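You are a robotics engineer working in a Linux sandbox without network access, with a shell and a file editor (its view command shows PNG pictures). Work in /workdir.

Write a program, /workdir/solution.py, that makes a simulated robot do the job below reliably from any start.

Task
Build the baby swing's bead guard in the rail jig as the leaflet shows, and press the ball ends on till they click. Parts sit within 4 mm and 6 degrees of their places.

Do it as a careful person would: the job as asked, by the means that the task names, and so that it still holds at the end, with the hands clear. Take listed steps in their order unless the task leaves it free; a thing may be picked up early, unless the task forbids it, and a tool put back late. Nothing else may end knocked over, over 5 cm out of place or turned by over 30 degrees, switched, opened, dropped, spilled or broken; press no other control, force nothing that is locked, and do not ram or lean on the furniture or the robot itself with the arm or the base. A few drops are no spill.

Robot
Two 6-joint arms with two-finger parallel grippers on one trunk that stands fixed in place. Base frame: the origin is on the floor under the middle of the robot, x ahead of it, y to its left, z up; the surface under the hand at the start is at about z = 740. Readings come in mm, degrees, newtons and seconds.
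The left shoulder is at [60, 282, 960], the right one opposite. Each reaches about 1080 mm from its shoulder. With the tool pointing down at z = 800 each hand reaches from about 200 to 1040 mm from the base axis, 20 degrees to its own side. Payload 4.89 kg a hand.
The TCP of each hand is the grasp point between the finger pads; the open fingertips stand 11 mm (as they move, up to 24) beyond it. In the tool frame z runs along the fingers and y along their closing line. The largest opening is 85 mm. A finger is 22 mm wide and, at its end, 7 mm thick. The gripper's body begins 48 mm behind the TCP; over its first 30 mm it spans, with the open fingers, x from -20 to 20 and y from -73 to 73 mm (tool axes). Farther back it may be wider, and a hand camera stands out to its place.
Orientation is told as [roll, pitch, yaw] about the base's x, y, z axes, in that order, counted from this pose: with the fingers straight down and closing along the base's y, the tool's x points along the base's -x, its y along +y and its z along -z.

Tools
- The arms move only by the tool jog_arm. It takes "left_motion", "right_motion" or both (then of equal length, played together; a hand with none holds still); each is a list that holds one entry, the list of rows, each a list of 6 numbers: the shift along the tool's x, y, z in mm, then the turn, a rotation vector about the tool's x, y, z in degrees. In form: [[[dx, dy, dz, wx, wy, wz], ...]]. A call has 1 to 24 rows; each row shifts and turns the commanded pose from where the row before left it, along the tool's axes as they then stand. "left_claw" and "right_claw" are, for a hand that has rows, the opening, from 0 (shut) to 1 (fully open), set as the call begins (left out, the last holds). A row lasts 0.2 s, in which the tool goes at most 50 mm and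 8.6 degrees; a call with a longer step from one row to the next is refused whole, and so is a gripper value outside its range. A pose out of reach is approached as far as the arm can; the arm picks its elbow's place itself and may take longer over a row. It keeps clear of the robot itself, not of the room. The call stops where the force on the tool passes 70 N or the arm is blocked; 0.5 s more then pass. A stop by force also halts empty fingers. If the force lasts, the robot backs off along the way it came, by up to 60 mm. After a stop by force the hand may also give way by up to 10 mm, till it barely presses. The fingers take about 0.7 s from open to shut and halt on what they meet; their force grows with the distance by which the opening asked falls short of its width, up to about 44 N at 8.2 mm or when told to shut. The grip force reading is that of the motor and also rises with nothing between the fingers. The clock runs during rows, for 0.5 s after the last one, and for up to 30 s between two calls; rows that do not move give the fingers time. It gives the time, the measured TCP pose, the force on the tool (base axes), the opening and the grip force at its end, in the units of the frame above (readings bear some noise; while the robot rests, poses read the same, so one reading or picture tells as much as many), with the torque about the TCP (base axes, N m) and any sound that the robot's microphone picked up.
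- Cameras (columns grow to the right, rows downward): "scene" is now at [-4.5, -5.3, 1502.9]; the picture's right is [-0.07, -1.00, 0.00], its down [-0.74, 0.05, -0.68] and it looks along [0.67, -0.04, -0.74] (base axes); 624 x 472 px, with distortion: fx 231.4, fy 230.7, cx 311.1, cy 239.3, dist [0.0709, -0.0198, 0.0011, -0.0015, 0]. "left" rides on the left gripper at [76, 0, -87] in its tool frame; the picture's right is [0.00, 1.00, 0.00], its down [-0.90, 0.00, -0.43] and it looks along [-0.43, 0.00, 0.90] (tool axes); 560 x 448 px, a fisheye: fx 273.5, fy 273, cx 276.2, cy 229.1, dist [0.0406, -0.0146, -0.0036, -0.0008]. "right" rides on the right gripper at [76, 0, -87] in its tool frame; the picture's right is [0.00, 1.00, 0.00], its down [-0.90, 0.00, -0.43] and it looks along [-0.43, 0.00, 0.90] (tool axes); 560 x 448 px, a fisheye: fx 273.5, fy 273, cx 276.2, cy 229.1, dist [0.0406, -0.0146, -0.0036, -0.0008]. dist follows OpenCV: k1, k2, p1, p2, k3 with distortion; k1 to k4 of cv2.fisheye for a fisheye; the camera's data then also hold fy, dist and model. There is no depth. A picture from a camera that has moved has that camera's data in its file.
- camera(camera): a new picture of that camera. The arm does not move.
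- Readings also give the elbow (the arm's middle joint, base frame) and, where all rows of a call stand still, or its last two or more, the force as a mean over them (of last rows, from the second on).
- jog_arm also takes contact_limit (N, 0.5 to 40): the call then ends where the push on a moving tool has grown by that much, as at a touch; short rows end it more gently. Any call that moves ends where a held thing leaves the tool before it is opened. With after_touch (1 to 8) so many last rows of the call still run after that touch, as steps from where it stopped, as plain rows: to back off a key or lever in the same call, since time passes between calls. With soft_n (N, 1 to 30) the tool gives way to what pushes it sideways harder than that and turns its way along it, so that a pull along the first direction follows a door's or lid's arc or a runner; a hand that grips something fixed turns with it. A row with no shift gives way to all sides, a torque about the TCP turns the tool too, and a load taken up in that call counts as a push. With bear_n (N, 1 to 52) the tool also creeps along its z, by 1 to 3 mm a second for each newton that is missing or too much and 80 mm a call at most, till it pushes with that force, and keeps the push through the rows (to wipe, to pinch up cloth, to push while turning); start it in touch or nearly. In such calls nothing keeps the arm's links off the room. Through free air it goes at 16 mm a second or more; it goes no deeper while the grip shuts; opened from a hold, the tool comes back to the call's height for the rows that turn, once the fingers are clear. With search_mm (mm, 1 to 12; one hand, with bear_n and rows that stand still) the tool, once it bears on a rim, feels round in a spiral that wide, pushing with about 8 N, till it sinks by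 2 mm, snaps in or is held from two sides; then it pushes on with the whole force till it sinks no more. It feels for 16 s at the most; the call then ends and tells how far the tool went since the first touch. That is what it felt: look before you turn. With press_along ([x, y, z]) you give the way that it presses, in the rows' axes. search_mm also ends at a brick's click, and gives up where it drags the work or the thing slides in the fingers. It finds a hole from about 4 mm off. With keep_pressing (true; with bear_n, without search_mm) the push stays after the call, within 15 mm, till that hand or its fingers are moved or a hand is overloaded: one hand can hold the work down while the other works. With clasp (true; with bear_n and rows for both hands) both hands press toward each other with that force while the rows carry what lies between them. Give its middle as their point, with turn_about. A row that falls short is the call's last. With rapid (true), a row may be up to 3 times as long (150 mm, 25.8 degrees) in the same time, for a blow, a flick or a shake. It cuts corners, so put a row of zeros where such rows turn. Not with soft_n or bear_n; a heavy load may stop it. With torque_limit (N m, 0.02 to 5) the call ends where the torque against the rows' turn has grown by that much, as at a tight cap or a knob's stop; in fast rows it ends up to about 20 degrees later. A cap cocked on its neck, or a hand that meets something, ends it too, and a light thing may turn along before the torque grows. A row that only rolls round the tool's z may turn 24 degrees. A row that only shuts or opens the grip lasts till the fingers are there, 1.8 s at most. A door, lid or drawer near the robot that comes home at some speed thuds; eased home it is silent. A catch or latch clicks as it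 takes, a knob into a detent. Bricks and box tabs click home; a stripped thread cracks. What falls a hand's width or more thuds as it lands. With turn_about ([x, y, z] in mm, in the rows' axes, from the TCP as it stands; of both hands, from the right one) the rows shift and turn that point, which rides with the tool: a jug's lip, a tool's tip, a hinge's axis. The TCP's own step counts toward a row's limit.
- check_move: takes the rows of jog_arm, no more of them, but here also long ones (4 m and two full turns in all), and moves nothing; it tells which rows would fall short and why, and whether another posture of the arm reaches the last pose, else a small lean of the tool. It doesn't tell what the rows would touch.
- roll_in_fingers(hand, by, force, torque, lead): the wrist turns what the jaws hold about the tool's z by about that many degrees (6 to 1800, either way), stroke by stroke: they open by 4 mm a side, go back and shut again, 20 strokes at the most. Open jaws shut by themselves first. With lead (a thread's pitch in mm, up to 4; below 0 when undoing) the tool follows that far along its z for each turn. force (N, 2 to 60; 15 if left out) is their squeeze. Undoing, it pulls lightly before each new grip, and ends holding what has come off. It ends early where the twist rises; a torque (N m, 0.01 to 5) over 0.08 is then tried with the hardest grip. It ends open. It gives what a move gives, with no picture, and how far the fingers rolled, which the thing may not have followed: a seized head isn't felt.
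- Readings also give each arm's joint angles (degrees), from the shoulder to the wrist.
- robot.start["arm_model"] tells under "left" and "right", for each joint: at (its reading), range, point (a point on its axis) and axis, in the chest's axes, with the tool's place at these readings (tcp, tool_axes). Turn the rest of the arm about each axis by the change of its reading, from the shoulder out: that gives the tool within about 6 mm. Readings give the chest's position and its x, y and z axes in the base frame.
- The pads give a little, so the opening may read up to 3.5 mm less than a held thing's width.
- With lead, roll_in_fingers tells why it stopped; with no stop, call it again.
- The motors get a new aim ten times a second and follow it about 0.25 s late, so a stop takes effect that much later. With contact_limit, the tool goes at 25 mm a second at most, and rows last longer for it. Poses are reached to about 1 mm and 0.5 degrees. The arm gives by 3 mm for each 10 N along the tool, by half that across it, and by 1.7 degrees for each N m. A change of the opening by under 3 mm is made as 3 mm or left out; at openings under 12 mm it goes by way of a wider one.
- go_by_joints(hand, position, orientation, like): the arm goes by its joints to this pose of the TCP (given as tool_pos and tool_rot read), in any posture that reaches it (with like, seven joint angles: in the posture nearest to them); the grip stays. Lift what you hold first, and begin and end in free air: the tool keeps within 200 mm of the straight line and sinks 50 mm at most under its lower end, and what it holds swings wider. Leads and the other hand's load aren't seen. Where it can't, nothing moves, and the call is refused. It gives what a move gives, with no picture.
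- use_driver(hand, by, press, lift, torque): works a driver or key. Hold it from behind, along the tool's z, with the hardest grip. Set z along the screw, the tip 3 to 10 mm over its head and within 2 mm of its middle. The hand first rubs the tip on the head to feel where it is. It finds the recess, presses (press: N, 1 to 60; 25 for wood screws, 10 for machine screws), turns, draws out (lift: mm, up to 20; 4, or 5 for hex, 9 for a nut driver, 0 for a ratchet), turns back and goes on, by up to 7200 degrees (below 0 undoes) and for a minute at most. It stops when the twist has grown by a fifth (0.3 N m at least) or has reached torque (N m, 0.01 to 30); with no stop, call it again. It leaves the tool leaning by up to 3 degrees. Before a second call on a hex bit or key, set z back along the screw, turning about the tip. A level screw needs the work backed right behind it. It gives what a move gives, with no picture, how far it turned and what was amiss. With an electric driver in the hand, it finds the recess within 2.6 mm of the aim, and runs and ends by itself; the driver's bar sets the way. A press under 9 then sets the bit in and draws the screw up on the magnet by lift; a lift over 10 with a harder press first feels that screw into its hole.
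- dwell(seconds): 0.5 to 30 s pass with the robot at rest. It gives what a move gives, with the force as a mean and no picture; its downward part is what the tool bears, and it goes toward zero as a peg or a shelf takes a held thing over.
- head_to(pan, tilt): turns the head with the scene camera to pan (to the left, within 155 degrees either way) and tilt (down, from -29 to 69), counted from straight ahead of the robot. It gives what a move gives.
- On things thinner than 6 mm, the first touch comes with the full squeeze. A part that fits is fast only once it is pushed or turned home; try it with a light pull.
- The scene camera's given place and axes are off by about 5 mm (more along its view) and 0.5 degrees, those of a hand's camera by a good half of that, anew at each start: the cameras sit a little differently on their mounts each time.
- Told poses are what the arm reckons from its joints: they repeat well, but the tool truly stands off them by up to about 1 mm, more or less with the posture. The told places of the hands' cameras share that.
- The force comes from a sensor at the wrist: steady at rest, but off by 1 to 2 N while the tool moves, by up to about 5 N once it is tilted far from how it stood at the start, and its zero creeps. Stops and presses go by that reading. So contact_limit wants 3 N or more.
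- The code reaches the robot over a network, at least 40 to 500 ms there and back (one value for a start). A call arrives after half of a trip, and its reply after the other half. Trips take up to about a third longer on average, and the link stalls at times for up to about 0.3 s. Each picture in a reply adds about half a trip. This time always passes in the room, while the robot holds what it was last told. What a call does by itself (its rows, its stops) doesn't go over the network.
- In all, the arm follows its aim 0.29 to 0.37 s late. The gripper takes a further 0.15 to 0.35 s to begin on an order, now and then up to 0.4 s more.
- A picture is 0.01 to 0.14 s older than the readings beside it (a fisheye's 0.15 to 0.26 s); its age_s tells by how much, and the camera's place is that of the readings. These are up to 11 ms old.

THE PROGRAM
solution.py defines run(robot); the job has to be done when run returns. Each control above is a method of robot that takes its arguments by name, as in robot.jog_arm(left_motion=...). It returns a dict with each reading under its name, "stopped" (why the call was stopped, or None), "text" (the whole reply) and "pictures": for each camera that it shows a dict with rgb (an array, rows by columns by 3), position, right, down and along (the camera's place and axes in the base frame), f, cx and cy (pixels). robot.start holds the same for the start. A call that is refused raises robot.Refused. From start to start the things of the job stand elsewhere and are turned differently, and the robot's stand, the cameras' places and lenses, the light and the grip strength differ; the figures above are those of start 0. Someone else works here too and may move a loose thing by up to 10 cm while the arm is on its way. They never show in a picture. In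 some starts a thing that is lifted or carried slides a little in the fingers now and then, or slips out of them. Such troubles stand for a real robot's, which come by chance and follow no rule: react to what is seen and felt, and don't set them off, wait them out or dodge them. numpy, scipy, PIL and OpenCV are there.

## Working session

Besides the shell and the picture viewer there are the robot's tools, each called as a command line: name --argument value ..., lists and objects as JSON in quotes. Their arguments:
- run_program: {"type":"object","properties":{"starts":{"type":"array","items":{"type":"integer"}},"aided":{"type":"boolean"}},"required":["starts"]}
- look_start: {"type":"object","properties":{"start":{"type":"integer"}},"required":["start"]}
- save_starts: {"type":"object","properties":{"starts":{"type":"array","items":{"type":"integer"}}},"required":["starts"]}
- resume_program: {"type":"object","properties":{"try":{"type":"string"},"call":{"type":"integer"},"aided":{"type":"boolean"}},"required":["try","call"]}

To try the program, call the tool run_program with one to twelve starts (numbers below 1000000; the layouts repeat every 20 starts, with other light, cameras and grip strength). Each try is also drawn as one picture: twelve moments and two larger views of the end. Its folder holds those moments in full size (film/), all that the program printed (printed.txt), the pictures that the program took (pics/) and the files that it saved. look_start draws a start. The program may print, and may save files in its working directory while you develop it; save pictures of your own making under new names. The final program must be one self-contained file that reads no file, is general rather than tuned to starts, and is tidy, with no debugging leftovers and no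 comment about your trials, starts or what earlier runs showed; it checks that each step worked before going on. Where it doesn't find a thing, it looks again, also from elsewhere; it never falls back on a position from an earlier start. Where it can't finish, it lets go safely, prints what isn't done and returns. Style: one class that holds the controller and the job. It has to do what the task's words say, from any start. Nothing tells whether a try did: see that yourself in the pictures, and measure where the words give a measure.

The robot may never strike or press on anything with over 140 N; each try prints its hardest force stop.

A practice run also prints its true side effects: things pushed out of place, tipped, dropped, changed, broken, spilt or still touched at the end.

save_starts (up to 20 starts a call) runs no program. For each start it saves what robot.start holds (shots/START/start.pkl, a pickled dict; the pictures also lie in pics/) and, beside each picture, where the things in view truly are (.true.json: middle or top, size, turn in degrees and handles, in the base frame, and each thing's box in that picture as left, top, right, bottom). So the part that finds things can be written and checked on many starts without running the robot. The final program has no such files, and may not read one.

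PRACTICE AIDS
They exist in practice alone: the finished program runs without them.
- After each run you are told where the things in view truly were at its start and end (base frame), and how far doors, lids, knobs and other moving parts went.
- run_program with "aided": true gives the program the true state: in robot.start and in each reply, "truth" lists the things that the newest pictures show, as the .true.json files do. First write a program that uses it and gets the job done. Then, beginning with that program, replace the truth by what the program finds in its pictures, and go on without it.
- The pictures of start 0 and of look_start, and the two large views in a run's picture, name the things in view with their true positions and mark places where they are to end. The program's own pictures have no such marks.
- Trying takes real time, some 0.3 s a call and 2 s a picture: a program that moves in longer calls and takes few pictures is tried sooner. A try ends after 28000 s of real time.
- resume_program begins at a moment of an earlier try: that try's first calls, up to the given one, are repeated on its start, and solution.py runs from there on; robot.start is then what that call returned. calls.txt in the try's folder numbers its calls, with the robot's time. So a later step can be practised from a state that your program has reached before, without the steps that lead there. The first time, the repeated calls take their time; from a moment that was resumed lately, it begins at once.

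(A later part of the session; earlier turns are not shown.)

View /workdir/v.png

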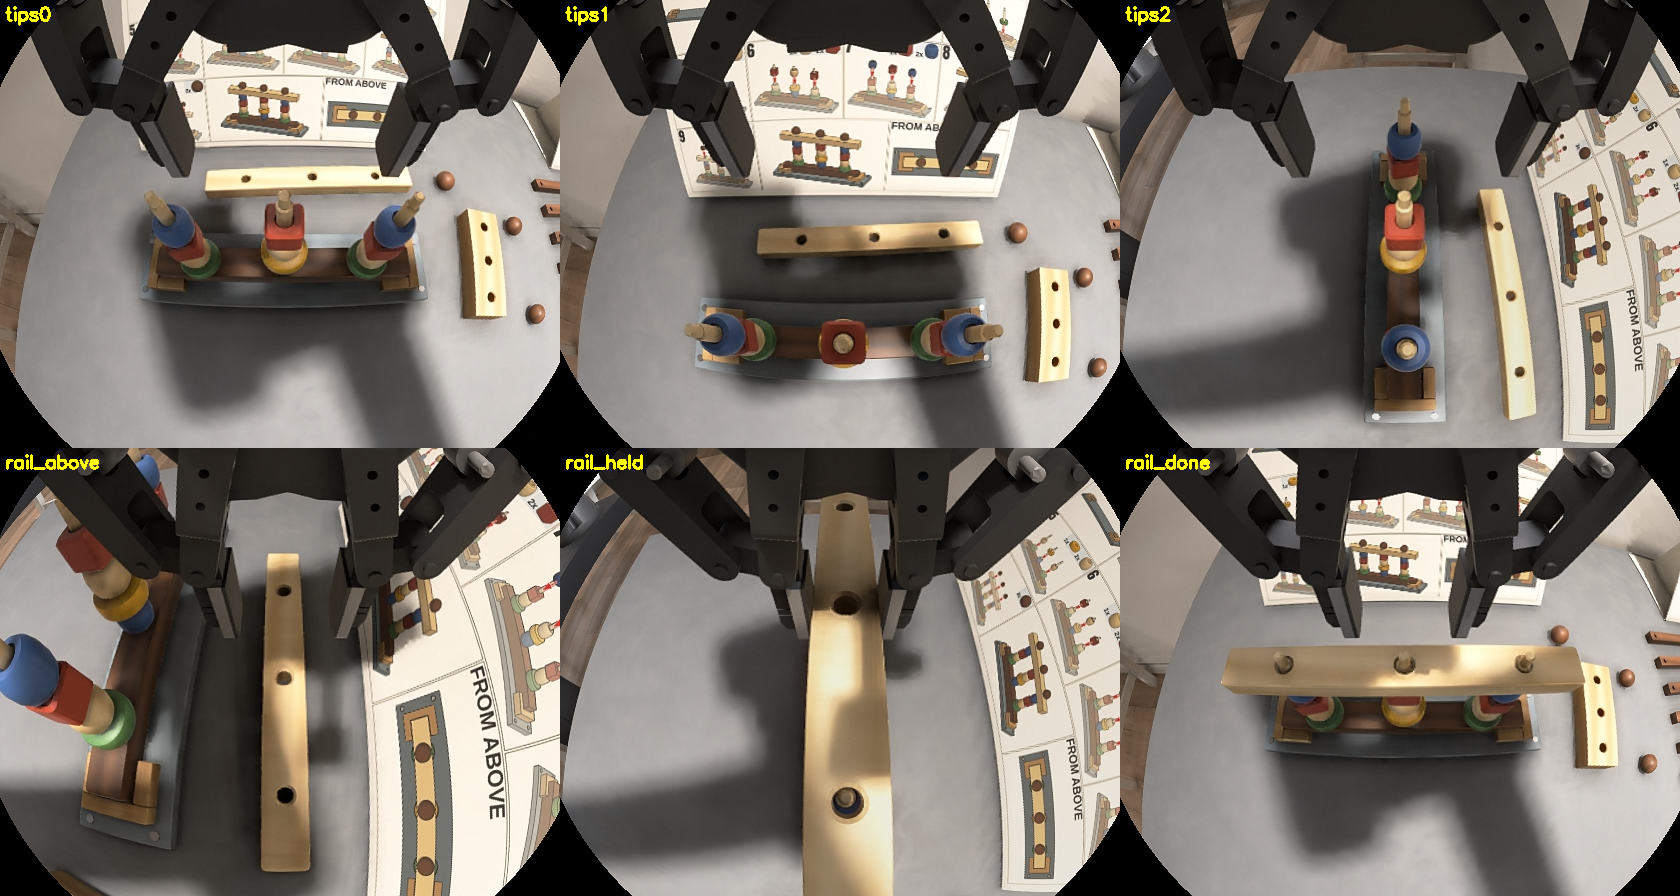

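```bash
cd /workdir; ls -la . dev runs; cat dev/vis.py
```

```text
.:
total 13996
drwxr-xr-x  7 agent agent    4096 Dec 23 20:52 .
drwxr-xr-x 22 root  root     4096 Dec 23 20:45 ..
drwxr-xr-x  2 agent agent    4096 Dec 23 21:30 dev
-rw-r--r--  1 agent agent 2829164 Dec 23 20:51 m0.png
-rw-r--r--  1 agent agent 2588556 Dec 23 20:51 m1.png
-rw-r--r--  1 agent agent 2715004 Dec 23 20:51 m2.png
-rw-r--r--  1 agent agent 2618812 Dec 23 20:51 m3.png
drwxr-xr-x  2 agent agent    4096 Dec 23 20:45 pics
drwxr-xr-x 12 agent agent    4096 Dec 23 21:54 runs
drwxr-xr-x 22 agent agent    4096 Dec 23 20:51 shots
-rw-r--r--  1 agent agent   16295 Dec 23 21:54 solution.py
drwxr-xr-x  3 agent agent    4096 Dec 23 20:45 start0
-rw-r--r--  1 agent agent 2042885 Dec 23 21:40 v.png
-rw-r--r--  1 agent agent 1484344 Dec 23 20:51 v2.png

dev:
total 60
drwxr-xr-x 2 agent agent  4096 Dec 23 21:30 .
drwxr-xr-x 7 agent agent  4096 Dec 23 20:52 ..
-rw-r--r-- 1 agent agent  2681 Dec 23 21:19 base.py
-rw-r--r-- 1 agent agent  1865 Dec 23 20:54 cam.py
-rw-r--r-- 1 agent agent   667 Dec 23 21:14 exp_common.py
-rw-r--r-- 1 agent agent  4931 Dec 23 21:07 fit1.py
-rw-r--r-- 1 agent agent   714 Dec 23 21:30 leaf.py
-rw-r--r-- 1 agent agent   975 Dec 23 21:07 meas1.py
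-rw-r--r-- 1 agent agent  3556 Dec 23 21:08 meas2.py
-rw-r--r-- 1 agent agent   537 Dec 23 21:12 sheet.py
-rw-r--r-- 1 agent agent   243 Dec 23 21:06 truth.py
-rw-r--r-- 1 agent agent 11023 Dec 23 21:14 vis.py

runs:
total 48
drwxr-xr-x 12 agent agent 4096 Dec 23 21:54 .
drwxr-xr-x  7 agent agent 4096 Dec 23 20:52 ..
drwxr-xr-x  3 agent agent 4096 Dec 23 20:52 002_start1
drwxr-xr-x  4 agent agent 4096 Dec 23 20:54 003_start0
drwxr-xr-x  4 agent agent 4096 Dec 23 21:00 004_start0
drwxr-xr-x  4 agent agent 4096 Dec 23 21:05 005_start0
drwxr-xr-x  4 agent agent 4096 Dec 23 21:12 006_start0
drwxr-xr-x  4 agent agent 4096 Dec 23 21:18 007_start0
drwxr-xr-x  4 agent agent 4096 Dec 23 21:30 008_start0
drwxr-xr-x  4 agent agent 4096 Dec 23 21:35 009_start0
drwxr-xr-x  4 agent agent 4096 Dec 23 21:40 010_start0
drwxr-xr-x  4 agent agent 4096 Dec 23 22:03 011_start0
from types import SimpleNamespace

import cv2
import numpy as np
from scipy.optimize import least_squares
from scipy.spatial.transform import Rotation

# ---------------------------------------------------------------- geometry

TABLE = 740.0
UP = np.array([0.0, 0.0, 1.0])
TOOL_AT_REST = np.diag([-1.0, 1.0, -1.0])


def vec(*values):
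    return np.array(values, float)


def turn(rotvec):
    return Rotation.from_rotvec(rotvec, degrees=True).as_matrix()


def about_z(angle):
    return turn([0, 0, angle])


def tool_axes(rpy):
    return Rotation.from_euler("xyz", rpy, degrees=True).as_matrix() @ TOOL_AT_REST


def heading(direction):
    return float(np.degrees(np.arctan2(direction[1], direction[0])))


def wrap(angle, period=360.0):
    return (angle + period / 2) % period - period / 2


def unit(v):
    return v / (np.linalg.norm(v, axis=-1, keepdims=True) + 1e-12)


def at_height(point, z):
    return vec(point[0], point[1], z)


def revolve(profile, sides=40):
    angles = np.arange(sides) * 2 * np.pi / sides
    return np.array([[r * np.cos(a), r * np.sin(a), z] for r, z in profile for a in angles])


def barrel(r_mid, r_end, height):
    return revolve([(r_mid - (r_mid - r_end) * s * s, s * height / 2) for s in np.linspace(-1, 1, 9)])


def box(xs, ys, zs):
    return np.array([[x, y, z] for x in xs for y in ys for z in zs], float)


def rounded_box(size, radius):
    lats = np.radians([-90, -60, -30, 0, 30, 60, 90])
    ball = revolve([(radius * np.cos(a), radius * np.sin(a)) for a in lats], 12)
    corners = box(*[(radius - s / 2, s / 2 - radius) for s in size])
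    return np.unique(np.round([c + p for c in corners for p in ball if (c * p).min() > -1e-6], 4), axis=0)


def finger_reach(gap):
    """How far the fingertips stand beyond the TCP at this opening."""
    return 11.0 + 57.0 * (np.sqrt(1 - ((gap / 2 - 5) / 57.0) ** 2) - 0.753)


# ---------------------------------------------------------------- the parts

def kind(hue, height, width, solids):
    return SimpleNamespace(hue=hue, height=height, width=width, solids=solids)


def jig_pockets():
    blocks = []
    for end in (-1, 1):
        blocks.append(box((end * 131.2, end * 142.8), (-27.8, 27.8), (-7, 6.4)))
        blocks += [box((end * 101.2, end * 131.2), (s * 16.2, s * 27.8), (-7, 6.4)) for s in (-1, 1)]
    return blocks


SHAFT = revolve([(5, -73.5), (5, 62.5)], 20)
PEG = revolve([(3.5, 62.5), (3.5, 73.5)], 20)
KINDS = {
    "green": kind(138, 16, 39, [barrel(19.4, 18, 15.8)]),
    "yellow": kind(80, 16, 39, [barrel(19.4, 18, 15.8)]),
    "blue": kind(-119, 26, 29, [barrel(14.4, 11, 26)]),
    "plain": kind(70, 26, 29, [barrel(14.4, 11, 26)]),
    "red": kind(39, 26, 26, [rounded_box((25.7, 25.7, 25.7), 3)]),
    "ball": kind(50, 22, 26, [revolve([(13 * np.cos(a), 13 * np.sin(a)) for a in np.radians(np.arange(-60, 91, 10))])]),
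    "dark rail": kind(50, 26, 30, [rounded_box((259.4, 29.7, 25.8), 1.5)]),
    "pale rail": kind(70, 20, 30, [rounded_box((259.4, 29.7, 19.8), 1.5)]),
    "spindle": kind(70, 147, 10, [SHAFT, PEG]),
    "jig": kind(68, 14, 56, jig_pockets()),
    "stand": kind(68, 28, 50, [box((-67.4, 67.4), (-25, 25), (-14, 13.5))]),
}


def thing(name, centre, axes=None):
    return SimpleNamespace(name=name, centre=np.array(centre, float), axes=np.eye(3) if axes is None else axes)


# ---------------------------------------------------------------- pictures

def project(view, points):
    x, y, z = np.moveaxis((np.asarray(points, float) - view.origin) @ view.axes, -1, 0)
    k = view.dist
    if view.fisheye:
        r = np.hypot(x, y) + 1e-9
        t = np.arctan2(r, z)
        t2 = np.minimum(t * t, 1.7)
        s = t * (1 + t2 * (k[0] + t2 * (k[1] + t2 * (k[2] + t2 * k[3])))) / r
        u, v = x * s, y * s
    else:
        x, y = x / np.maximum(z, 1), y / np.maximum(z, 1)
        r2 = np.minimum(x * x + y * y, 3.5)
        s = 1 + r2 * (k[0] + r2 * (k[1] + r2 * k[4]))
        u = x * s + 2 * k[2] * x * y + k[3] * (r2 + 2 * x * x)
        v = y * s + k[2] * (r2 + 2 * y * y) + 2 * k[3] * x * y
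    return np.stack([u, v], -1) * view.focal + view.middle


def sample(image, uv, mode=cv2.INTER_LINEAR):
    grid = np.asarray(uv, np.float32)
    grid = grid if grid.ndim == 3 else grid.reshape(1, -1, 2)
    out = cv2.remap(image, grid[..., 0], grid[..., 1], mode)
    return out if np.ndim(uv) == 3 else out[0]


def make_view(picture, gap=None, tcp=None, tool=None):
    view = SimpleNamespace(
        rgb=np.asarray(picture["rgb"], np.float32), dist=picture["dist"], fisheye=picture["model"] == "fisheye",
        focal=vec(picture["f"], picture["fy"]), middle=vec(picture["cx"], picture["cy"]), tcp=tcp, tool=tool)
    view.told = (np.array(picture["position"], float), np.stack([picture[k] for k in ("right", "down", "along")], 1))
    view.origin, view.axes = view.told
    view.open = np.zeros(view.rgb.shape[:2], np.uint8)
    view.open[3:-3, 3:-3] = 1
    if gap is not None:
        mask_gripper(view, gap)
    r, g, b = np.moveaxis(view.rgb, -1, 0)
    view.colour = np.dstack([r - g, (r + g) / 2 - b, (r + g + b) / 3])
    return view


def correct(view, mount):
    """Apply a camera's mounting error (shift in mm, turn in degrees, in its own axes)."""
    origin, axes = view.told
    view.origin, view.axes = origin + axes @ mount[:3], axes @ turn(mount[3:])
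    return view


def mask_gripper(view, gap):
    rows, cols = np.indices(view.open.shape)
    view.open[np.hypot(cols - view.middle[0], rows - view.middle[1]) > 283] = 0
    view.open[385:] = 0
    tip = finger_reach(gap)
    for side in (-1, 1):
        inner = side * (gap / 2 - 1)
        pad = box((-12, 12.5), (inner, side * (gap / 2 + 12)), (tip - 60, tip + 2.5))
        links = box((-20, 20), (side * (gap / 2 + 2), side * 90), (tip - 60, tip - 36))
        for solid in (pad, links):
            uv = project(view, view.tcp + solid @ view.tool.T)
            cv2.fillConvexPoly(view.open, cv2.convexHull(np.round(uv).astype(np.int32)), 0)


def placed(item):
    return [solid @ item.axes.T + item.centre for solid in KINDS[item.name].solids]


def outline(view, solids, spacing=2.5):
    """Points along the outline of a union of convex solids, their pixels and the outward normals there."""
    ahead = unit(np.vstack(solids).mean(0) - view.origin)
    across = unit(np.cross(ahead, [0.3, 0.1, 0.2]))
    plane = np.stack([across, np.cross(ahead, across)], 1) * view.focal[0]
    flats = [(s - view.origin) @ plane / np.maximum((s - view.origin) @ ahead, 5)[:, None] for s in solids]
    hulls = [cv2.convexHull(f.astype(np.float32), returnPoints=False).ravel() for f in flats]
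    points, tangents = [], []
    for i, (solid, flat, hull) in enumerate(zip(solids, flats, hulls)):
        start, end = hull, np.roll(hull, -1)
        lengths = np.linalg.norm(flat[end] - flat[start], axis=1)
        run = np.r_[0, np.cumsum(lengths)]
        count = min(int(run[-1] / spacing) + 8, 400)
        along = (np.arange(count) + 0.5) * run[-1] / count
        edge = np.searchsorted(run, along) - 1
        share = ((along - run[edge]) / lengths[edge])[:, None]
        a, b = start[edge], end[edge]
        spot, keep = flat[a] + share * (flat[b] - flat[a]), np.ones(count, bool)
        for j, (other, ring) in enumerate(zip(flats, hulls)):
            if j != i:
                side = unit(np.roll(other[ring], -1, 0) - other[ring])
                offset = spot[:, None] - other[ring]
                keep &= (offset[..., 0] * side[:, 1] - offset[..., 1] * side[:, 0]).max(1) > 1.5
        points.append((solid[a] + share * (solid[b] - solid[a]))[keep])
        tangents.append(unit(solid[b] - solid[a])[keep])
    points, tangents = np.vstack(points), np.vstack(tangents)
    uv = project(view, points)
    step = unit(project(view, points + 0.1 * tangents) - uv)
    return points, uv, np.stack([step[:, 1], -step[:, 0]], 1)


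def find_edges(view, uv, normals, hue, reach):
    """Along each normal, the offset at which the thing's colour ends, and how sharply it does."""
    t = np.arange(-reach - 0.75, reach + 0.76, 0.25)
    line = uv[:, None] + t[None, :, None] * normals[:, None]
    sideways = 0.7 * normals[:, None, ::-1] * [-1, 1]
    profile = sum(sample(view.colour, line + s * sideways, cv2.INTER_CUBIC) for s in (-1, 0, 1)) / 3
    fall, t = profile[:, :-6] - profile[:, 6:], t[3:-3]
    score = fall[..., :2] @ [np.cos(np.radians(hue)), np.sin(np.radians(hue))] + 0.2 * np.abs(fall[..., 2])
    rows = np.arange(len(uv))
    best = np.clip((score * (1 - 0.3 * (t / reach) ** 2)).argmax(1), 1, len(t) - 2)
    a, b, c = score[rows, best - 1], score[rows, best], score[rows, best + 1]
    return t[best] + 0.25 * np.clip(0.5 * (a - c) / np.minimum(a - 2 * b + c, -1e-6), -1, 1), b


def fit(views, guess, slack, frame=np.eye(3), reaches=(6, 4, 2.5, 2, 2), pivot=None):
    """Move a thing till its outline lies on the pictures' edges.

    slack: how far it may be off along and about the axes of frame (mm, degrees; 0 holds it).
    The result's support is the share of its outline that met an edge, seen the share in view."""
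    item, hue = thing(guess.name, guess.centre, guess.axes), KINDS[guess.name].hue
    slack, total = np.array(slack, float), np.zeros(6)
    arm = np.zeros(3) if pivot is None else (pivot - guess.centre) @ guess.axes
    item.support = item.seen = 0.0
    for reach in reaches:
        rows, offsets, strengths, count = [], [], [], 0
        hinge = item.centre + item.axes @ arm
        for view in views:
            points, uv, normals = outline(view, placed(item))
            count += len(uv)
            keep = sample(view.open, uv, cv2.INTER_NEAREST) > 0 if len(uv) else np.zeros(0, bool)
            if keep.sum() < 4:
                continue
            points, uv, normals = points[keep], uv[keep], normals[keep]
            offset, strength = find_edges(view, uv, normals, hue, reach)
            pull = np.stack([((project(view, points + 0.1 * e) - uv) * normals).sum(1) * 10 for e in np.eye(3)], 1)
            rows.append(np.c_[pull @ frame, np.radians(np.cross(points - hinge, pull) @ frame)] * slack)
            offsets.append(offset)
            strengths.append(strength)
        if not rows:
            item.support = item.seen = 0.0
            return item
        rows, offsets, strengths = np.vstack(rows), np.concatenate(offsets), np.concatenate(strengths)
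        step, sharp = np.zeros(6), np.clip(strengths / 8, 0.01, 1) ** 2
        for _ in range(8):
            weight = sharp / (1 + ((offsets - rows @ step) / (reach / 5)) ** 2)
            normal = rows.T @ (rows * weight[:, None]) + np.eye(6)
            step = np.linalg.solve(normal, rows.T @ (weight * offsets) - total)
        total += step
        move = step * slack
        item.axes = turn(frame @ move[3:]) @ item.axes
        item.centre = hinge + frame @ move[:3] - item.axes @ arm
        item.support = float(np.mean((np.abs(offsets - rows @ step) < 0.8) & (strengths > 3.5)))
        item.seen = len(offsets) / count
    return item
```

```bash
cd /workdir; cat dev/base.py dev/exp_common.py dev/cam.py dev/truth.py dev/sheet.py; echo ------; cat dev/fit1.py; echo -----; sed -n '/^def run/,$p' solution.py
```

```text
import numpy as np, cv2, pickle
from scipy.spatial.transform import Rotation as Rot
R0=np.diag([-1.,1,-1])
def rmat(rpy): return Rot.from_euler('xyz',rpy,degrees=True).as_matrix()@R0
class B:
    def __init__(s,robot):
        s.r=robot; s.st=robot.start; s.n=0; s.cmd={}
        for h in ('left','right'): s.sync(h)
    def sync(s,h): s.cmd[h]=(np.array(s.st[h+'_tool_pos'],float),np.array(s.st[h+'_tool_rot'],float))
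    def pos(s,h): return np.array(s.st[h+'_tool_pos'],float)
    def jog(s,h,rows,claw=None,**kw):
        a={h+'_motion':[rows]}
        if claw is not None: a[h+'_claw']=claw
        s.st=s.r.jog_arm(**a,**kw); return s.st
    def move(s,h,p1,rpy=None,claw=None,step=45,still=0,quiet=False,**kw):
        p,e=s.cmd[h]; p1=np.array(p1,float); e1=e if rpy is None else np.array(rpy,float)
        n=max(1,int(np.ceil(np.linalg.norm(p1-p)/step)),int(np.ceil(np.linalg.norm(e1-e)/8)))
        rows=[]
        for i in range(n):
            Ra,Rb=rmat(e+(e1-e)*i/n),rmat(e+(e1-e)*(i+1)/n)
            rows.append([*map(float,Ra.T@(p1-p)/n),*map(float,Rot.from_matrix(Ra.T@Rb).as_rotvec(degrees=True))])
        rows+=[[0.]*6]*still
        s.cmd[h]=(p1,e1)
        for i in range(0,len(rows),24):
            s.jog(h,rows[i:i+24],claw,**kw)
            if s.st['stopped']:
                if "row's line" in s.st['stopped']:
                    d=(p1-p)/np.linalg.norm(p1-p); s.cmd[h]=(p+d*((s.pos(h)-p)@d),e1)
                else: s.sync(h)
                break
        if not quiet: s.show(h,'move %s'%(np.round(p1,1),))
        if not kw and np.linalg.norm(s.pos(h)-p1)>8: raise RuntimeError('not there '+s.st['text'])
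    def exact(s,h,p1,rpy):
        s.move(h,p1,rpy,still=2,quiet=True)
        for k in range(3):
            e=s.pos(h)-p1; r=np.array(s.st[h+'_tool_rot'])-rpy
            if abs(e).max()<.7 and abs(r).max()<.4: break
            s.cmd[h]=(s.cmd[h][0]+e*(abs(e)>=.7),s.cmd[h][1]+r*(abs(r)>=.4))
            s.move(h,p1,rpy,still=1,quiet=True)
        s.show(h,'exact(%d) %s'%(k,np.round(p1,1)))
    def grip(s,h,claw,n=1,**kw):
        s.jog(h,[[0.]*6]*n,claw,**kw); s.show(h,'grip %.2f'%claw)
    def show(s,h,tag=''):
        t=s.st
        extra=[l[:75] for l in t['text'].split('\n') if not l.startswith(('t:','left_','right_','chest','head','left joints','right joints'))]
        print(tag,'| t',t['t'],t[h+'_tool_pos'],t[h+'_tool_rot'],'F',t[h+'_ft_force'],'gap',t[h+'_finger_gap'],t[h+'_finger_force'],extra or '')
    def pic(s,c,name=None):
        o=s.r.camera(camera=c); p=o['pictures'][c]
        s.n+=1
        pickle.dump({'pic':p,'st':s.st,'truth':o.get('truth')},open('%s.pkl'%(name or 'p%02d'%s.n),'wb'))
        return p
MOUNT={'right':np.array([1.5,0.35,1.3,-.14,-.17,.15]),'left':np.array([1.0,1.6,-.95,.28,-.01,-.11])}
class E(B):
    def view(s,h,name=None):
        p=s.pic(h,name); st=s.st
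        return correct(make_view(p,st[h+'_finger_gap'],s.pos(h),tool_axes(st[h+'_tool_rot'])),MOUNT[h])
    def truth(s,name): return [t for t in s.st['truth'] if t['name'].startswith(name)]
    def lost(s): return s.st['stopped'] and 'left the tool' in s.st['stopped']
def desc(t): return '%s c %s yaw %.2f up %s sup %.2f seen %.2f'%(t.name,t.centre.round(2),heading(t.axes[:,0]),np.degrees(t.axes[:2,2]).round(2),t.support,t.seen)
def inhand(v,t): return ((t.centre-v.tcp)@v.tool).round(2)
import numpy as np, cv2, json, pickle
def load(path):
    p=json.load(open(path+'.json')); p={k:(np.array(v) if isinstance(v,list) else v) for k,v in p.items()}
    p['rgb']=cv2.imread(path+'.png')[:,:,::-1].copy(); return p
def project(p,P):
    d=np.asarray(P,float)-p['position']
    x,y,z=d@p['right'],d@p['down'],d@p['along']; k=p['dist']
    if p['model']=='fisheye':
        r=np.hypot(x,y)+1e-9; t=np.arctan2(r,z); t2=t*t
        s=t*(1+t2*(k[0]+t2*(k[1]+t2*(k[2]+t2*k[3]))))/r
        u,v=x*s,y*s
    else:
        x,y=x/z,y/z; r2=x*x+y*y; s=1+r2*(k[0]+r2*(k[1]+r2*k[4]))
        u=x*s+2*k[2]*x*y+k[3]*(r2+2*x*x); v=y*s+k[2]*(r2+2*y*y)+2*k[3]*x*y
    return np.stack([u*p['f']+p['cx'],v*p['fy']+p['cy']],-1)
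def ray(p,uv):
    uv=np.asarray(uv,float); K=np.array([[p['f'],0,p['cx']],[0,p['fy'],p['cy']],[0,0,1]])
    q=uv.reshape(-1,1,2)
    n=cv2.fisheye.undistortPoints(q,K,np.array(p['dist'],float)) if p['model']=='fisheye' else cv2.undistortPoints(q,K,np.array(p['dist'],float))
    n=n.reshape(uv.shape)
    d=n[...,:1]*p['right']+n[...,1:]*p['down']+p['along']
    return d/np.linalg.norm(d,axis=-1,keepdims=True)
def onz(p,uv,z):
    d=ray(p,uv); return p['position']+d*((z-p['position'][2])/d[...,2])[...,None]
def persp(p,f=700,w=1400,h=1000,dv=0):
    u,v=np.meshgrid(np.arange(w)-w/2,np.arange(h)-h/2+dv)
    P=p['position']-u[...,None]*p['right']-v[...,None]*p['down']+f*p['along']
    m=project(p,P).astype(np.float32)
    return cv2.remap(p['rgb'],m[...,0],m[...,1],cv2.INTER_CUBIC)
def ortho(p,c,z,hx,hy,res):
    xs=c[0]+hx-np.arange(int(2*hx/res))*res; ys=c[1]+hy-np.arange(int(2*hy/res))*res
    X,Y=np.meshgrid(xs,ys,indexing='ij')
    m=project(p,np.stack([X,Y,np.full_like(X,z)],-1)).astype(np.float32)
    return cv2.remap(p['rgb'],m[...,0],m[...,1],cv2.INTER_CUBIC)
def save(n,im): cv2.imwrite(n,np.ascontiguousarray(im[:,:,::-1]))
import json
def truth(s):
    th={}
    for c in ['scene','left','right']:
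        for t in json.load(open(f'/workdir/shots/{s}/pics/000_{c}.true.json'))['things']:
            th[(t['name'],tuple(t['centre']))]=t
    return list(th.values())
import sys; sys.path.insert(0,'/workdir/dev')
from cam import *
run=sys.argv[1]; names=sys.argv[2:]
ims=[]
for n in names:
    im=(pickle.load(open(f'{run}/{n}.pkl','rb'))['pic']['rgb'] if not n[0].isdigit() else load(f'{run}/pics/{n}')['rgb'])
    im=cv2.resize(im if 'scene' in n else im[::-1,::-1].copy(),(560,448)); cv2.putText(im,n,(5,20),0,.6,(255,255,0),2); ims.append(im)
c=min(3,len(ims))
while len(ims)%c: ims.append(np.zeros_like(ims[0]))
save('/workdir/v.png',np.vstack([np.hstack(ims[i:i+c]) for i in range(0,len(ims),c)]))
------
import sys; sys.path.insert(0,'/workdir/dev')
from cam import *; from truth import truth
from scipy.spatial.transform import Rotation as Rot
from scipy.optimize import least_squares
def revolve(prof,n=48):
    a=np.arange(n)*2*np.pi/n
    return np.array([[r*np.cos(t),r*np.sin(t),z] for r,z in prof for t in a])
def barrel(rm,re,h): return revolve([(rm-(rm-re)*s*s,h*s) for s in np.linspace(-1,1,9)])
def rbox(size,r):
    d=revolve([(r*np.cos(t),r*np.sin(t)) for t in np.radians([-90,-60,-30,0,30,60,90])],12)
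    return np.array([p+(np.array(size)/2-r)*[sx,sy,sz] for sx in(-1,1) for sy in(-1,1) for sz in(-1,1) for p in d if p[0]*sx>-1e-6 and p[1]*sy>-1e-6 and p[2]*sz>-1e-6])
def outline(p,V,n=60):
    D=V-p['position']; a=D.mean(0); a/=np.linalg.norm(a)
    e1=np.cross(a,[.3,.1,.2]); e1/=np.linalg.norm(e1); e2=np.cross(a,e1)
    q=np.stack([D@e1,D@e2],-1)/(D@a)[:,None]
    h=cv2.convexHull((q*1000).astype(np.float32),returnPoints=False).ravel(); h=np.append(h,h[0])
    s=np.concatenate([[0],np.cumsum(np.linalg.norm(np.diff(q[h],axis=0),axis=1))])
    t=(np.arange(n)+.5)*s[-1]/n
    at=lambda t: np.stack([np.interp(t,s,V[h,k]) for k in range(3)],-1)
    P=at(t); uv=project(p,P); tg=project(p,at(t+s[-1]/n*.3))-project(p,at(t-s[-1]/n*.3))
    N=np.stack([tg[:,1],-tg[:,0]],-1); N/=np.linalg.norm(N,axis=1,keepdims=True)
    if np.mean(np.sum((uv-uv.mean(0))*N,1))<0: N=-N
    return P,uv,N
def feat(p):
    if 'feat' not in p:
        im=p['rgb'].astype(np.float32); R,G,B=im[...,0],im[...,1],im[...,2]
        p['feat']=np.dstack([R-G,(R+G)/2-B,(R+G+B)/3])
    return p['feat']
def edges(p,uv,N,hue,rng,lam):
    t=np.arange(-rng-1,rng+1.01,.25); T=np.stack([-N[:,1],N[:,0]],-1)
    F=0
    for o in(-.7,0,.7):
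        m=(uv[:,None]+t[None,:,None]*N[:,None]+o*T[:,None]).astype(np.float32)
        F=F+cv2.remap(feat(p),m[...,0],m[...,1],cv2.INTER_CUBIC)/3
    g=(F[:,:-6]-F[:,6:]); t=t[3:-3]
    c=g[...,0]*np.cos(np.radians(hue))+g[...,1]*np.sin(np.radians(hue))
    sc=c+lam*np.abs(g[...,2])
    k=np.clip(sc.argmax(1),1,len(t)-2); i=np.arange(len(uv))
    a,b,c=sc[i,k-1],sc[i,k],sc[i,k+1]
    return t[k]+.25*np.clip(.5*(a-c)/np.minimum(a-2*b+c,-1e-6),-1,1),b
SH={'green':(barrel(19.5,18,8),138),'yellow':(barrel(19.5,18,8),80),'blue':(barrel(14.5,11,13),-119),'plain':(barrel(14.5,11,13),70),'red':(rbox((26,26,26),3),39)}
def visible(uv): return (uv[:,0]>6)&(uv[:,0]<553)&(uv[:,1]>6)&(uv[:,1]<262)&(np.hypot(uv[:,0]-276,uv[:,1]-229)<280)
def measure(p,V,hue,lam):
    P,uv,N=outline(p,V)
    if not visible(uv).all(): return None
    sh=np.zeros(3)
    A=np.c_[N,np.ones(len(N))]
    for rng in(8,4,2,2):
        d,w=edges(p,uv+sh[:2],N,hue,rng,lam); x=np.zeros(3)
        for it in range(6):
            r=d-A@x; W=np.sqrt(1/(1+(r/(rng/5))**2))
            x=np.linalg.lstsq(A*W[:,None],d*W,rcond=None)[0]
        sh[:2]+=x[:2]
    return sh[:2],x[2],np.median(np.abs(r))
def corrected(p,st,h,x):
    from base import rmat
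    R=np.stack([p['right'],p['down'],p['along']],1)
    q=dict(p); q['position']=p['position']+R@x[:3]
    R=R@Rot.from_rotvec(x[3:6],degrees=True).as_matrix()
    q['right'],q['down'],q['along']=R.T; return q
def calib(run,s,h,lam,idx=range(12),verbose=False):
    T=[t for t in truth(s) if 'bead' in t['name']]
    D={i:pickle.load(open(f'{run}/{h}{i:02d}.pkl','rb')) for i in idx}
    x=np.zeros(6); C=np.array([t['centre'] for t in T],float)
    for rep in range(2):
        obs=[]
        for i,d in D.items():
            q=corrected(d['pic'],d['st'],h,x)
            for j,t in enumerate(T):
                V,hue=SH[t['name'].split()[0]]
                V=Rot.from_euler('z',t['yaw'],degrees=True).apply(V)+C[j]
                if np.linalg.norm(C[j]-q['position'])>380: continue
                m=measure(q,V,hue,lam)
                if m and m[2]<.35: obs.append((i,j,project(q,C[j])+m[0],m[1],m[2]))
        def res(y):
            Q={i:corrected(d['pic'],d['st'],h,y[:6]) for i,d in D.items()}
            c=C.copy(); c[:,:2]+=y[6:].reshape(-1,2)
            return np.concatenate([np.concatenate([project(Q[i],c[j])-uv for i,j,uv,_,_ in obs]),y[6:]*.001])
        r=least_squares(res,np.r_[x,np.zeros(2*len(T))],loss='soft_l1',f_scale=.3)
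        x=r.x[:6]; C[:,:2]+=r.x[6:].reshape(-1,2)
    e=r.fun[:2*len(obs)].reshape(-1,2)
    print(h,lam,'n',len(obs),'x',x.round(2),'rms',e.std(0).round(3),'sd',np.sqrt(np.diag(np.linalg.inv(r.jac.T@r.jac)))[:6].round(2)*e.std().round(1))
    if verbose:
        for (i,j,uv,g,m),ee in zip(obs,e): print(i,T[j]['name'][:6],j,uv.round(0),'grow %.2f mad %.2f'%(g,m),ee.round(2))
        print((C-[t['centre'] for t in T])[:,:2].round(1).tolist())
    return x,C
if __name__=='__main__':
    for h in('right','left'):
        for lam in(0,.3,1): calib('runs/005_start0',0,h,lam)
        calib('runs/005_start0',0,h,.3,range(9))
        calib('runs/005_start0',0,h,.3,range(9,12))
    calib('runs/005_start0',0,'right',.3,verbose=True)
-----
def run(robot):
    b=E(robot); h='right'
    S=[np.array([750.3,59.6,904]),np.array([750,-20.3,904]),np.array([750,-100.2,904])]
    for n,(xy,k,off) in enumerate([((666,-361),0,(0,0)),((795,-353),1,(1.2,0)),((848,-235),2,(0,1.5))]):
        print('--- ball',n)
        t=thing('ball',[*xy,751])
        b.move(h,[*xy,965],(0,0,0),claw=.5,quiet=True)
        b.move(h,[*xy,825],still=2,quiet=True)
        v=b.view(h,'b%d_above'%n); t=fit([v],t,[10,10,0,0,0,0],reaches=(14,10,6,4,2,2)); print(desc(t))
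        b.move(h,[t.centre[0]+60,t.centre[1],825],still=2,quiet=True) if n<2 else b.move(h,[t.centre[0]-40,t.centre[1],825],still=2,quiet=True)
        v2=b.view(h,'b%d_above2'%n); t=fit([v,v2],t,[10,10,10,0,0,0],reaches=(6,4,2,2)); print(desc(t))
        b.exact(h,at_height(t.centre,800),(0,0,0))
        b.move(h,at_height(t.centre,767),step=20,quiet=True)
        b.grip(h,0)
        v=b.view(h,'b%d_grip'%n); t=fit([v],t,[3,3,0,0,0,0]); print(desc(t),inhand(v,t))
        c=inhand(v,t)
        b.move(h,at_height(t.centre,960),quiet=True)
        if b.lost(): print('LOST',b.st['text']); return
        b.move(h,at_height(S[k],960),(0,0,0),still=2,quiet=True)
        if b.lost(): print('LOST',b.st['text']); return
        v=b.view(h,'b%d_held'%n); t=fit([v],thing('ball',v.tcp+v.tool@c),[3,1,3,0,0,0],frame=v.tool); print(desc(t),inhand(v,t))
        r=fit([v],thing('pale rail',[750,-20.3,882],about_z(90)),[2,2,0,0,0,1]); print(desc(r))
        P=S[k]-v.tool@c*[1,1,0]+[*off,0]
        b.exact(h,at_height(P,937),(0,0,0))
        for z in range(934,911,-1):
            b.move(h,at_height(P,z),still=2)
            if b.st[h+'_ft_force'][2]>30: break
        b.pic(h,'b%d_low'%n)
        b.move(h,at_height(P,b.pos(h)[2]),still=2)
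        b.grip(h,.5,2)
        b.move(h,at_height(b.cmd[h][0],965),quiet=True,still=2)
        v=b.view(h,'b%d_done'%n); t=fit([v],thing('ball',S[k]),[1,1,5,0,0,0]); print(desc(t))
```

```bash
cd /workdir; ls runs/011_start0 runs/011_start0/pics runs/011_start0/film; cat runs/011_start0/printed.txt | cut -c1-260 | tail -40; tail -30 runs/010_start0/calls.txt | cut -c1-150
```

```text
runs/011_start0:
b0_above.pkl
b0_above2.pkl
b0_grip.pkl
b0_held.pkl
calls.txt
film
film.png
pics
printed.txt
solution.py

runs/011_start0/film:
00_381s.png
01_381s.png
02_401s.png
03_401s.png
04_423s.png
05_423s.png
06_445s.png
07_445s.png
08_468s.png
09_468s.png
10_476s.png
11_476s.png

runs/011_start0/pics:
336_right.json
336_right.png
339_right.json
339_right.png
341_right.json
341_right.png
346_right.json
346_right.png
350_right.json
350_right.png
move [751.7  59.2 918. ] | t 469.7 [751.8, 59.9, 923.9] [0.4, -0.1, 0.1] F [0.0, 0.7, 10.7] gap 27.5 43.4 
move [751.7  59.2 917. ] | t 471.0 [752.5, 59.4, 921.2] [0.3, -0.1, 0.1] F [-0.5, -0.1, 8.9] gap 27.5 44.2 
move [751.7  59.2 916. ] | t 472.3 [752.8, 59.5, 921.1] [0.3, -0.1, 0.1] F [-0.4, -0.2, 9.7] gap 27.5 43.5 
move [751.7  59.2 915. ] | t 473.6 [752.3, 59.7, 921.1] [0.4, -0.2, 0.1] F [0.0, 0.3, 11.1] gap 27.5 43.9 
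move [751.7  59.2 914. ] | t 474.9 [753.0, 59.9, 920.9] [0.4, -0.2, 0.1] F [-0.4, -0.1, 12.8] gap 27.5 43.9 
move [751.7  59.2 913. ] | t 476.2 [752.7, 60.0, 921.0] [0.4, -0.3, 0.1] F [0.0, -0.3, 14.8] gap 27.5 43.6 
Traceback (most recent call last):
  File "solution.py", line 344, in run
    b.move(h,at_height(P,z),still=2)
    ~~~~~~^^^^^^^^^^^^^^^^^^^^^^^^^^
  File "solution.py", line 290, in move
    if not kw and np.linalg.norm(s.pos(h)-p1)>8: raise RuntimeError('not there '+s.st['text'])
                                                 ^^^^^^^^^^^^^^^^^^^^^^^^^^^^^^^^^^^^^^^^^^^^^
RuntimeError: not there t: 476.2
left_tool_pos: [550.2, 450.7, 1050.2]
left_tool_rot: [-0.1, 0.0, -0.2]
left_ft_force: [0.1, -0.2, -0.1]
left_mean force: [0.14, -0.37, 0.09]
left_moment: [0.04, 0.03, 0.01]
left_finger_gap: 38.1
left_finger_force: 0.0
left_joint angles: [-19.5, -1.1, 0.0, 104.7, 103.6, 89.9, -19.7]
left_elbow: [55.0, 410.9, 1385.0]
right_tool_pos: [752.7, 60.0, 921.0]
right_tool_rot: [0.4, -0.3, 0.1]
right_ft_force: [0.0, -0.3, 14.8]
right_mean force: [-0.02, -0.17, 14.71]
right_moment: [-0.04, -0.09, 0.01]
right_finger_gap: 27.5
right_finger_force: 43.6
right_joint angles: [25.5, 53.5, 0.0, 44.0, 97.9, 89.8, 25.4]
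right_elbow: [365.1, -267.0, 1212.9]
right joints allow a turn about the tool's z of: [150.0, -200.0]
chest position: [-0.3, -0.1, 960.0]
chest axes: [[1.0, 0.0, 0.0003], [0.0, 1.0, 0.0], [-0.0003, 0.0, 1.0]]
head pan, tilt: [-3.8, 47.5]
261 382.8 s jog_arm
262 383.0 s camera
263 384.5 s jog_arm
264 384.6 s camera
265 388.2 s jog_arm
266 388.3 s camera
267 393.9 s jog_arm
268 394.8 s jog_arm
269 394.9 s camera
270 400.4 s jog_arm
271 401.4 s jog_arm
272 401.5 s camera
273 403.1 s jog_arm
274 404.8 s jog_arm
275 404.9 s camera
276 406.5 s jog_arm
277 407.6 s jog_arm
278 409.5 s jog_arm
279 409.6 s camera
280 411.7 s jog_arm
281 413.4 s jog_arm
282 414.5 s jog_arm
283 414.6 s camera
284 416.0 s jog_arm
285 419.8 s jog_arm
286 419.9 s camera
287 421.4 s jog_arm
288 422.5 s jog_arm
289 426.0 s jog_arm
290 426.2 s camera
```

```bash
cd /workdir; python dev/sheet.py runs/011_start0 b0_above b0_above2 b0_grip b0_held
```

```text
(no output)
```

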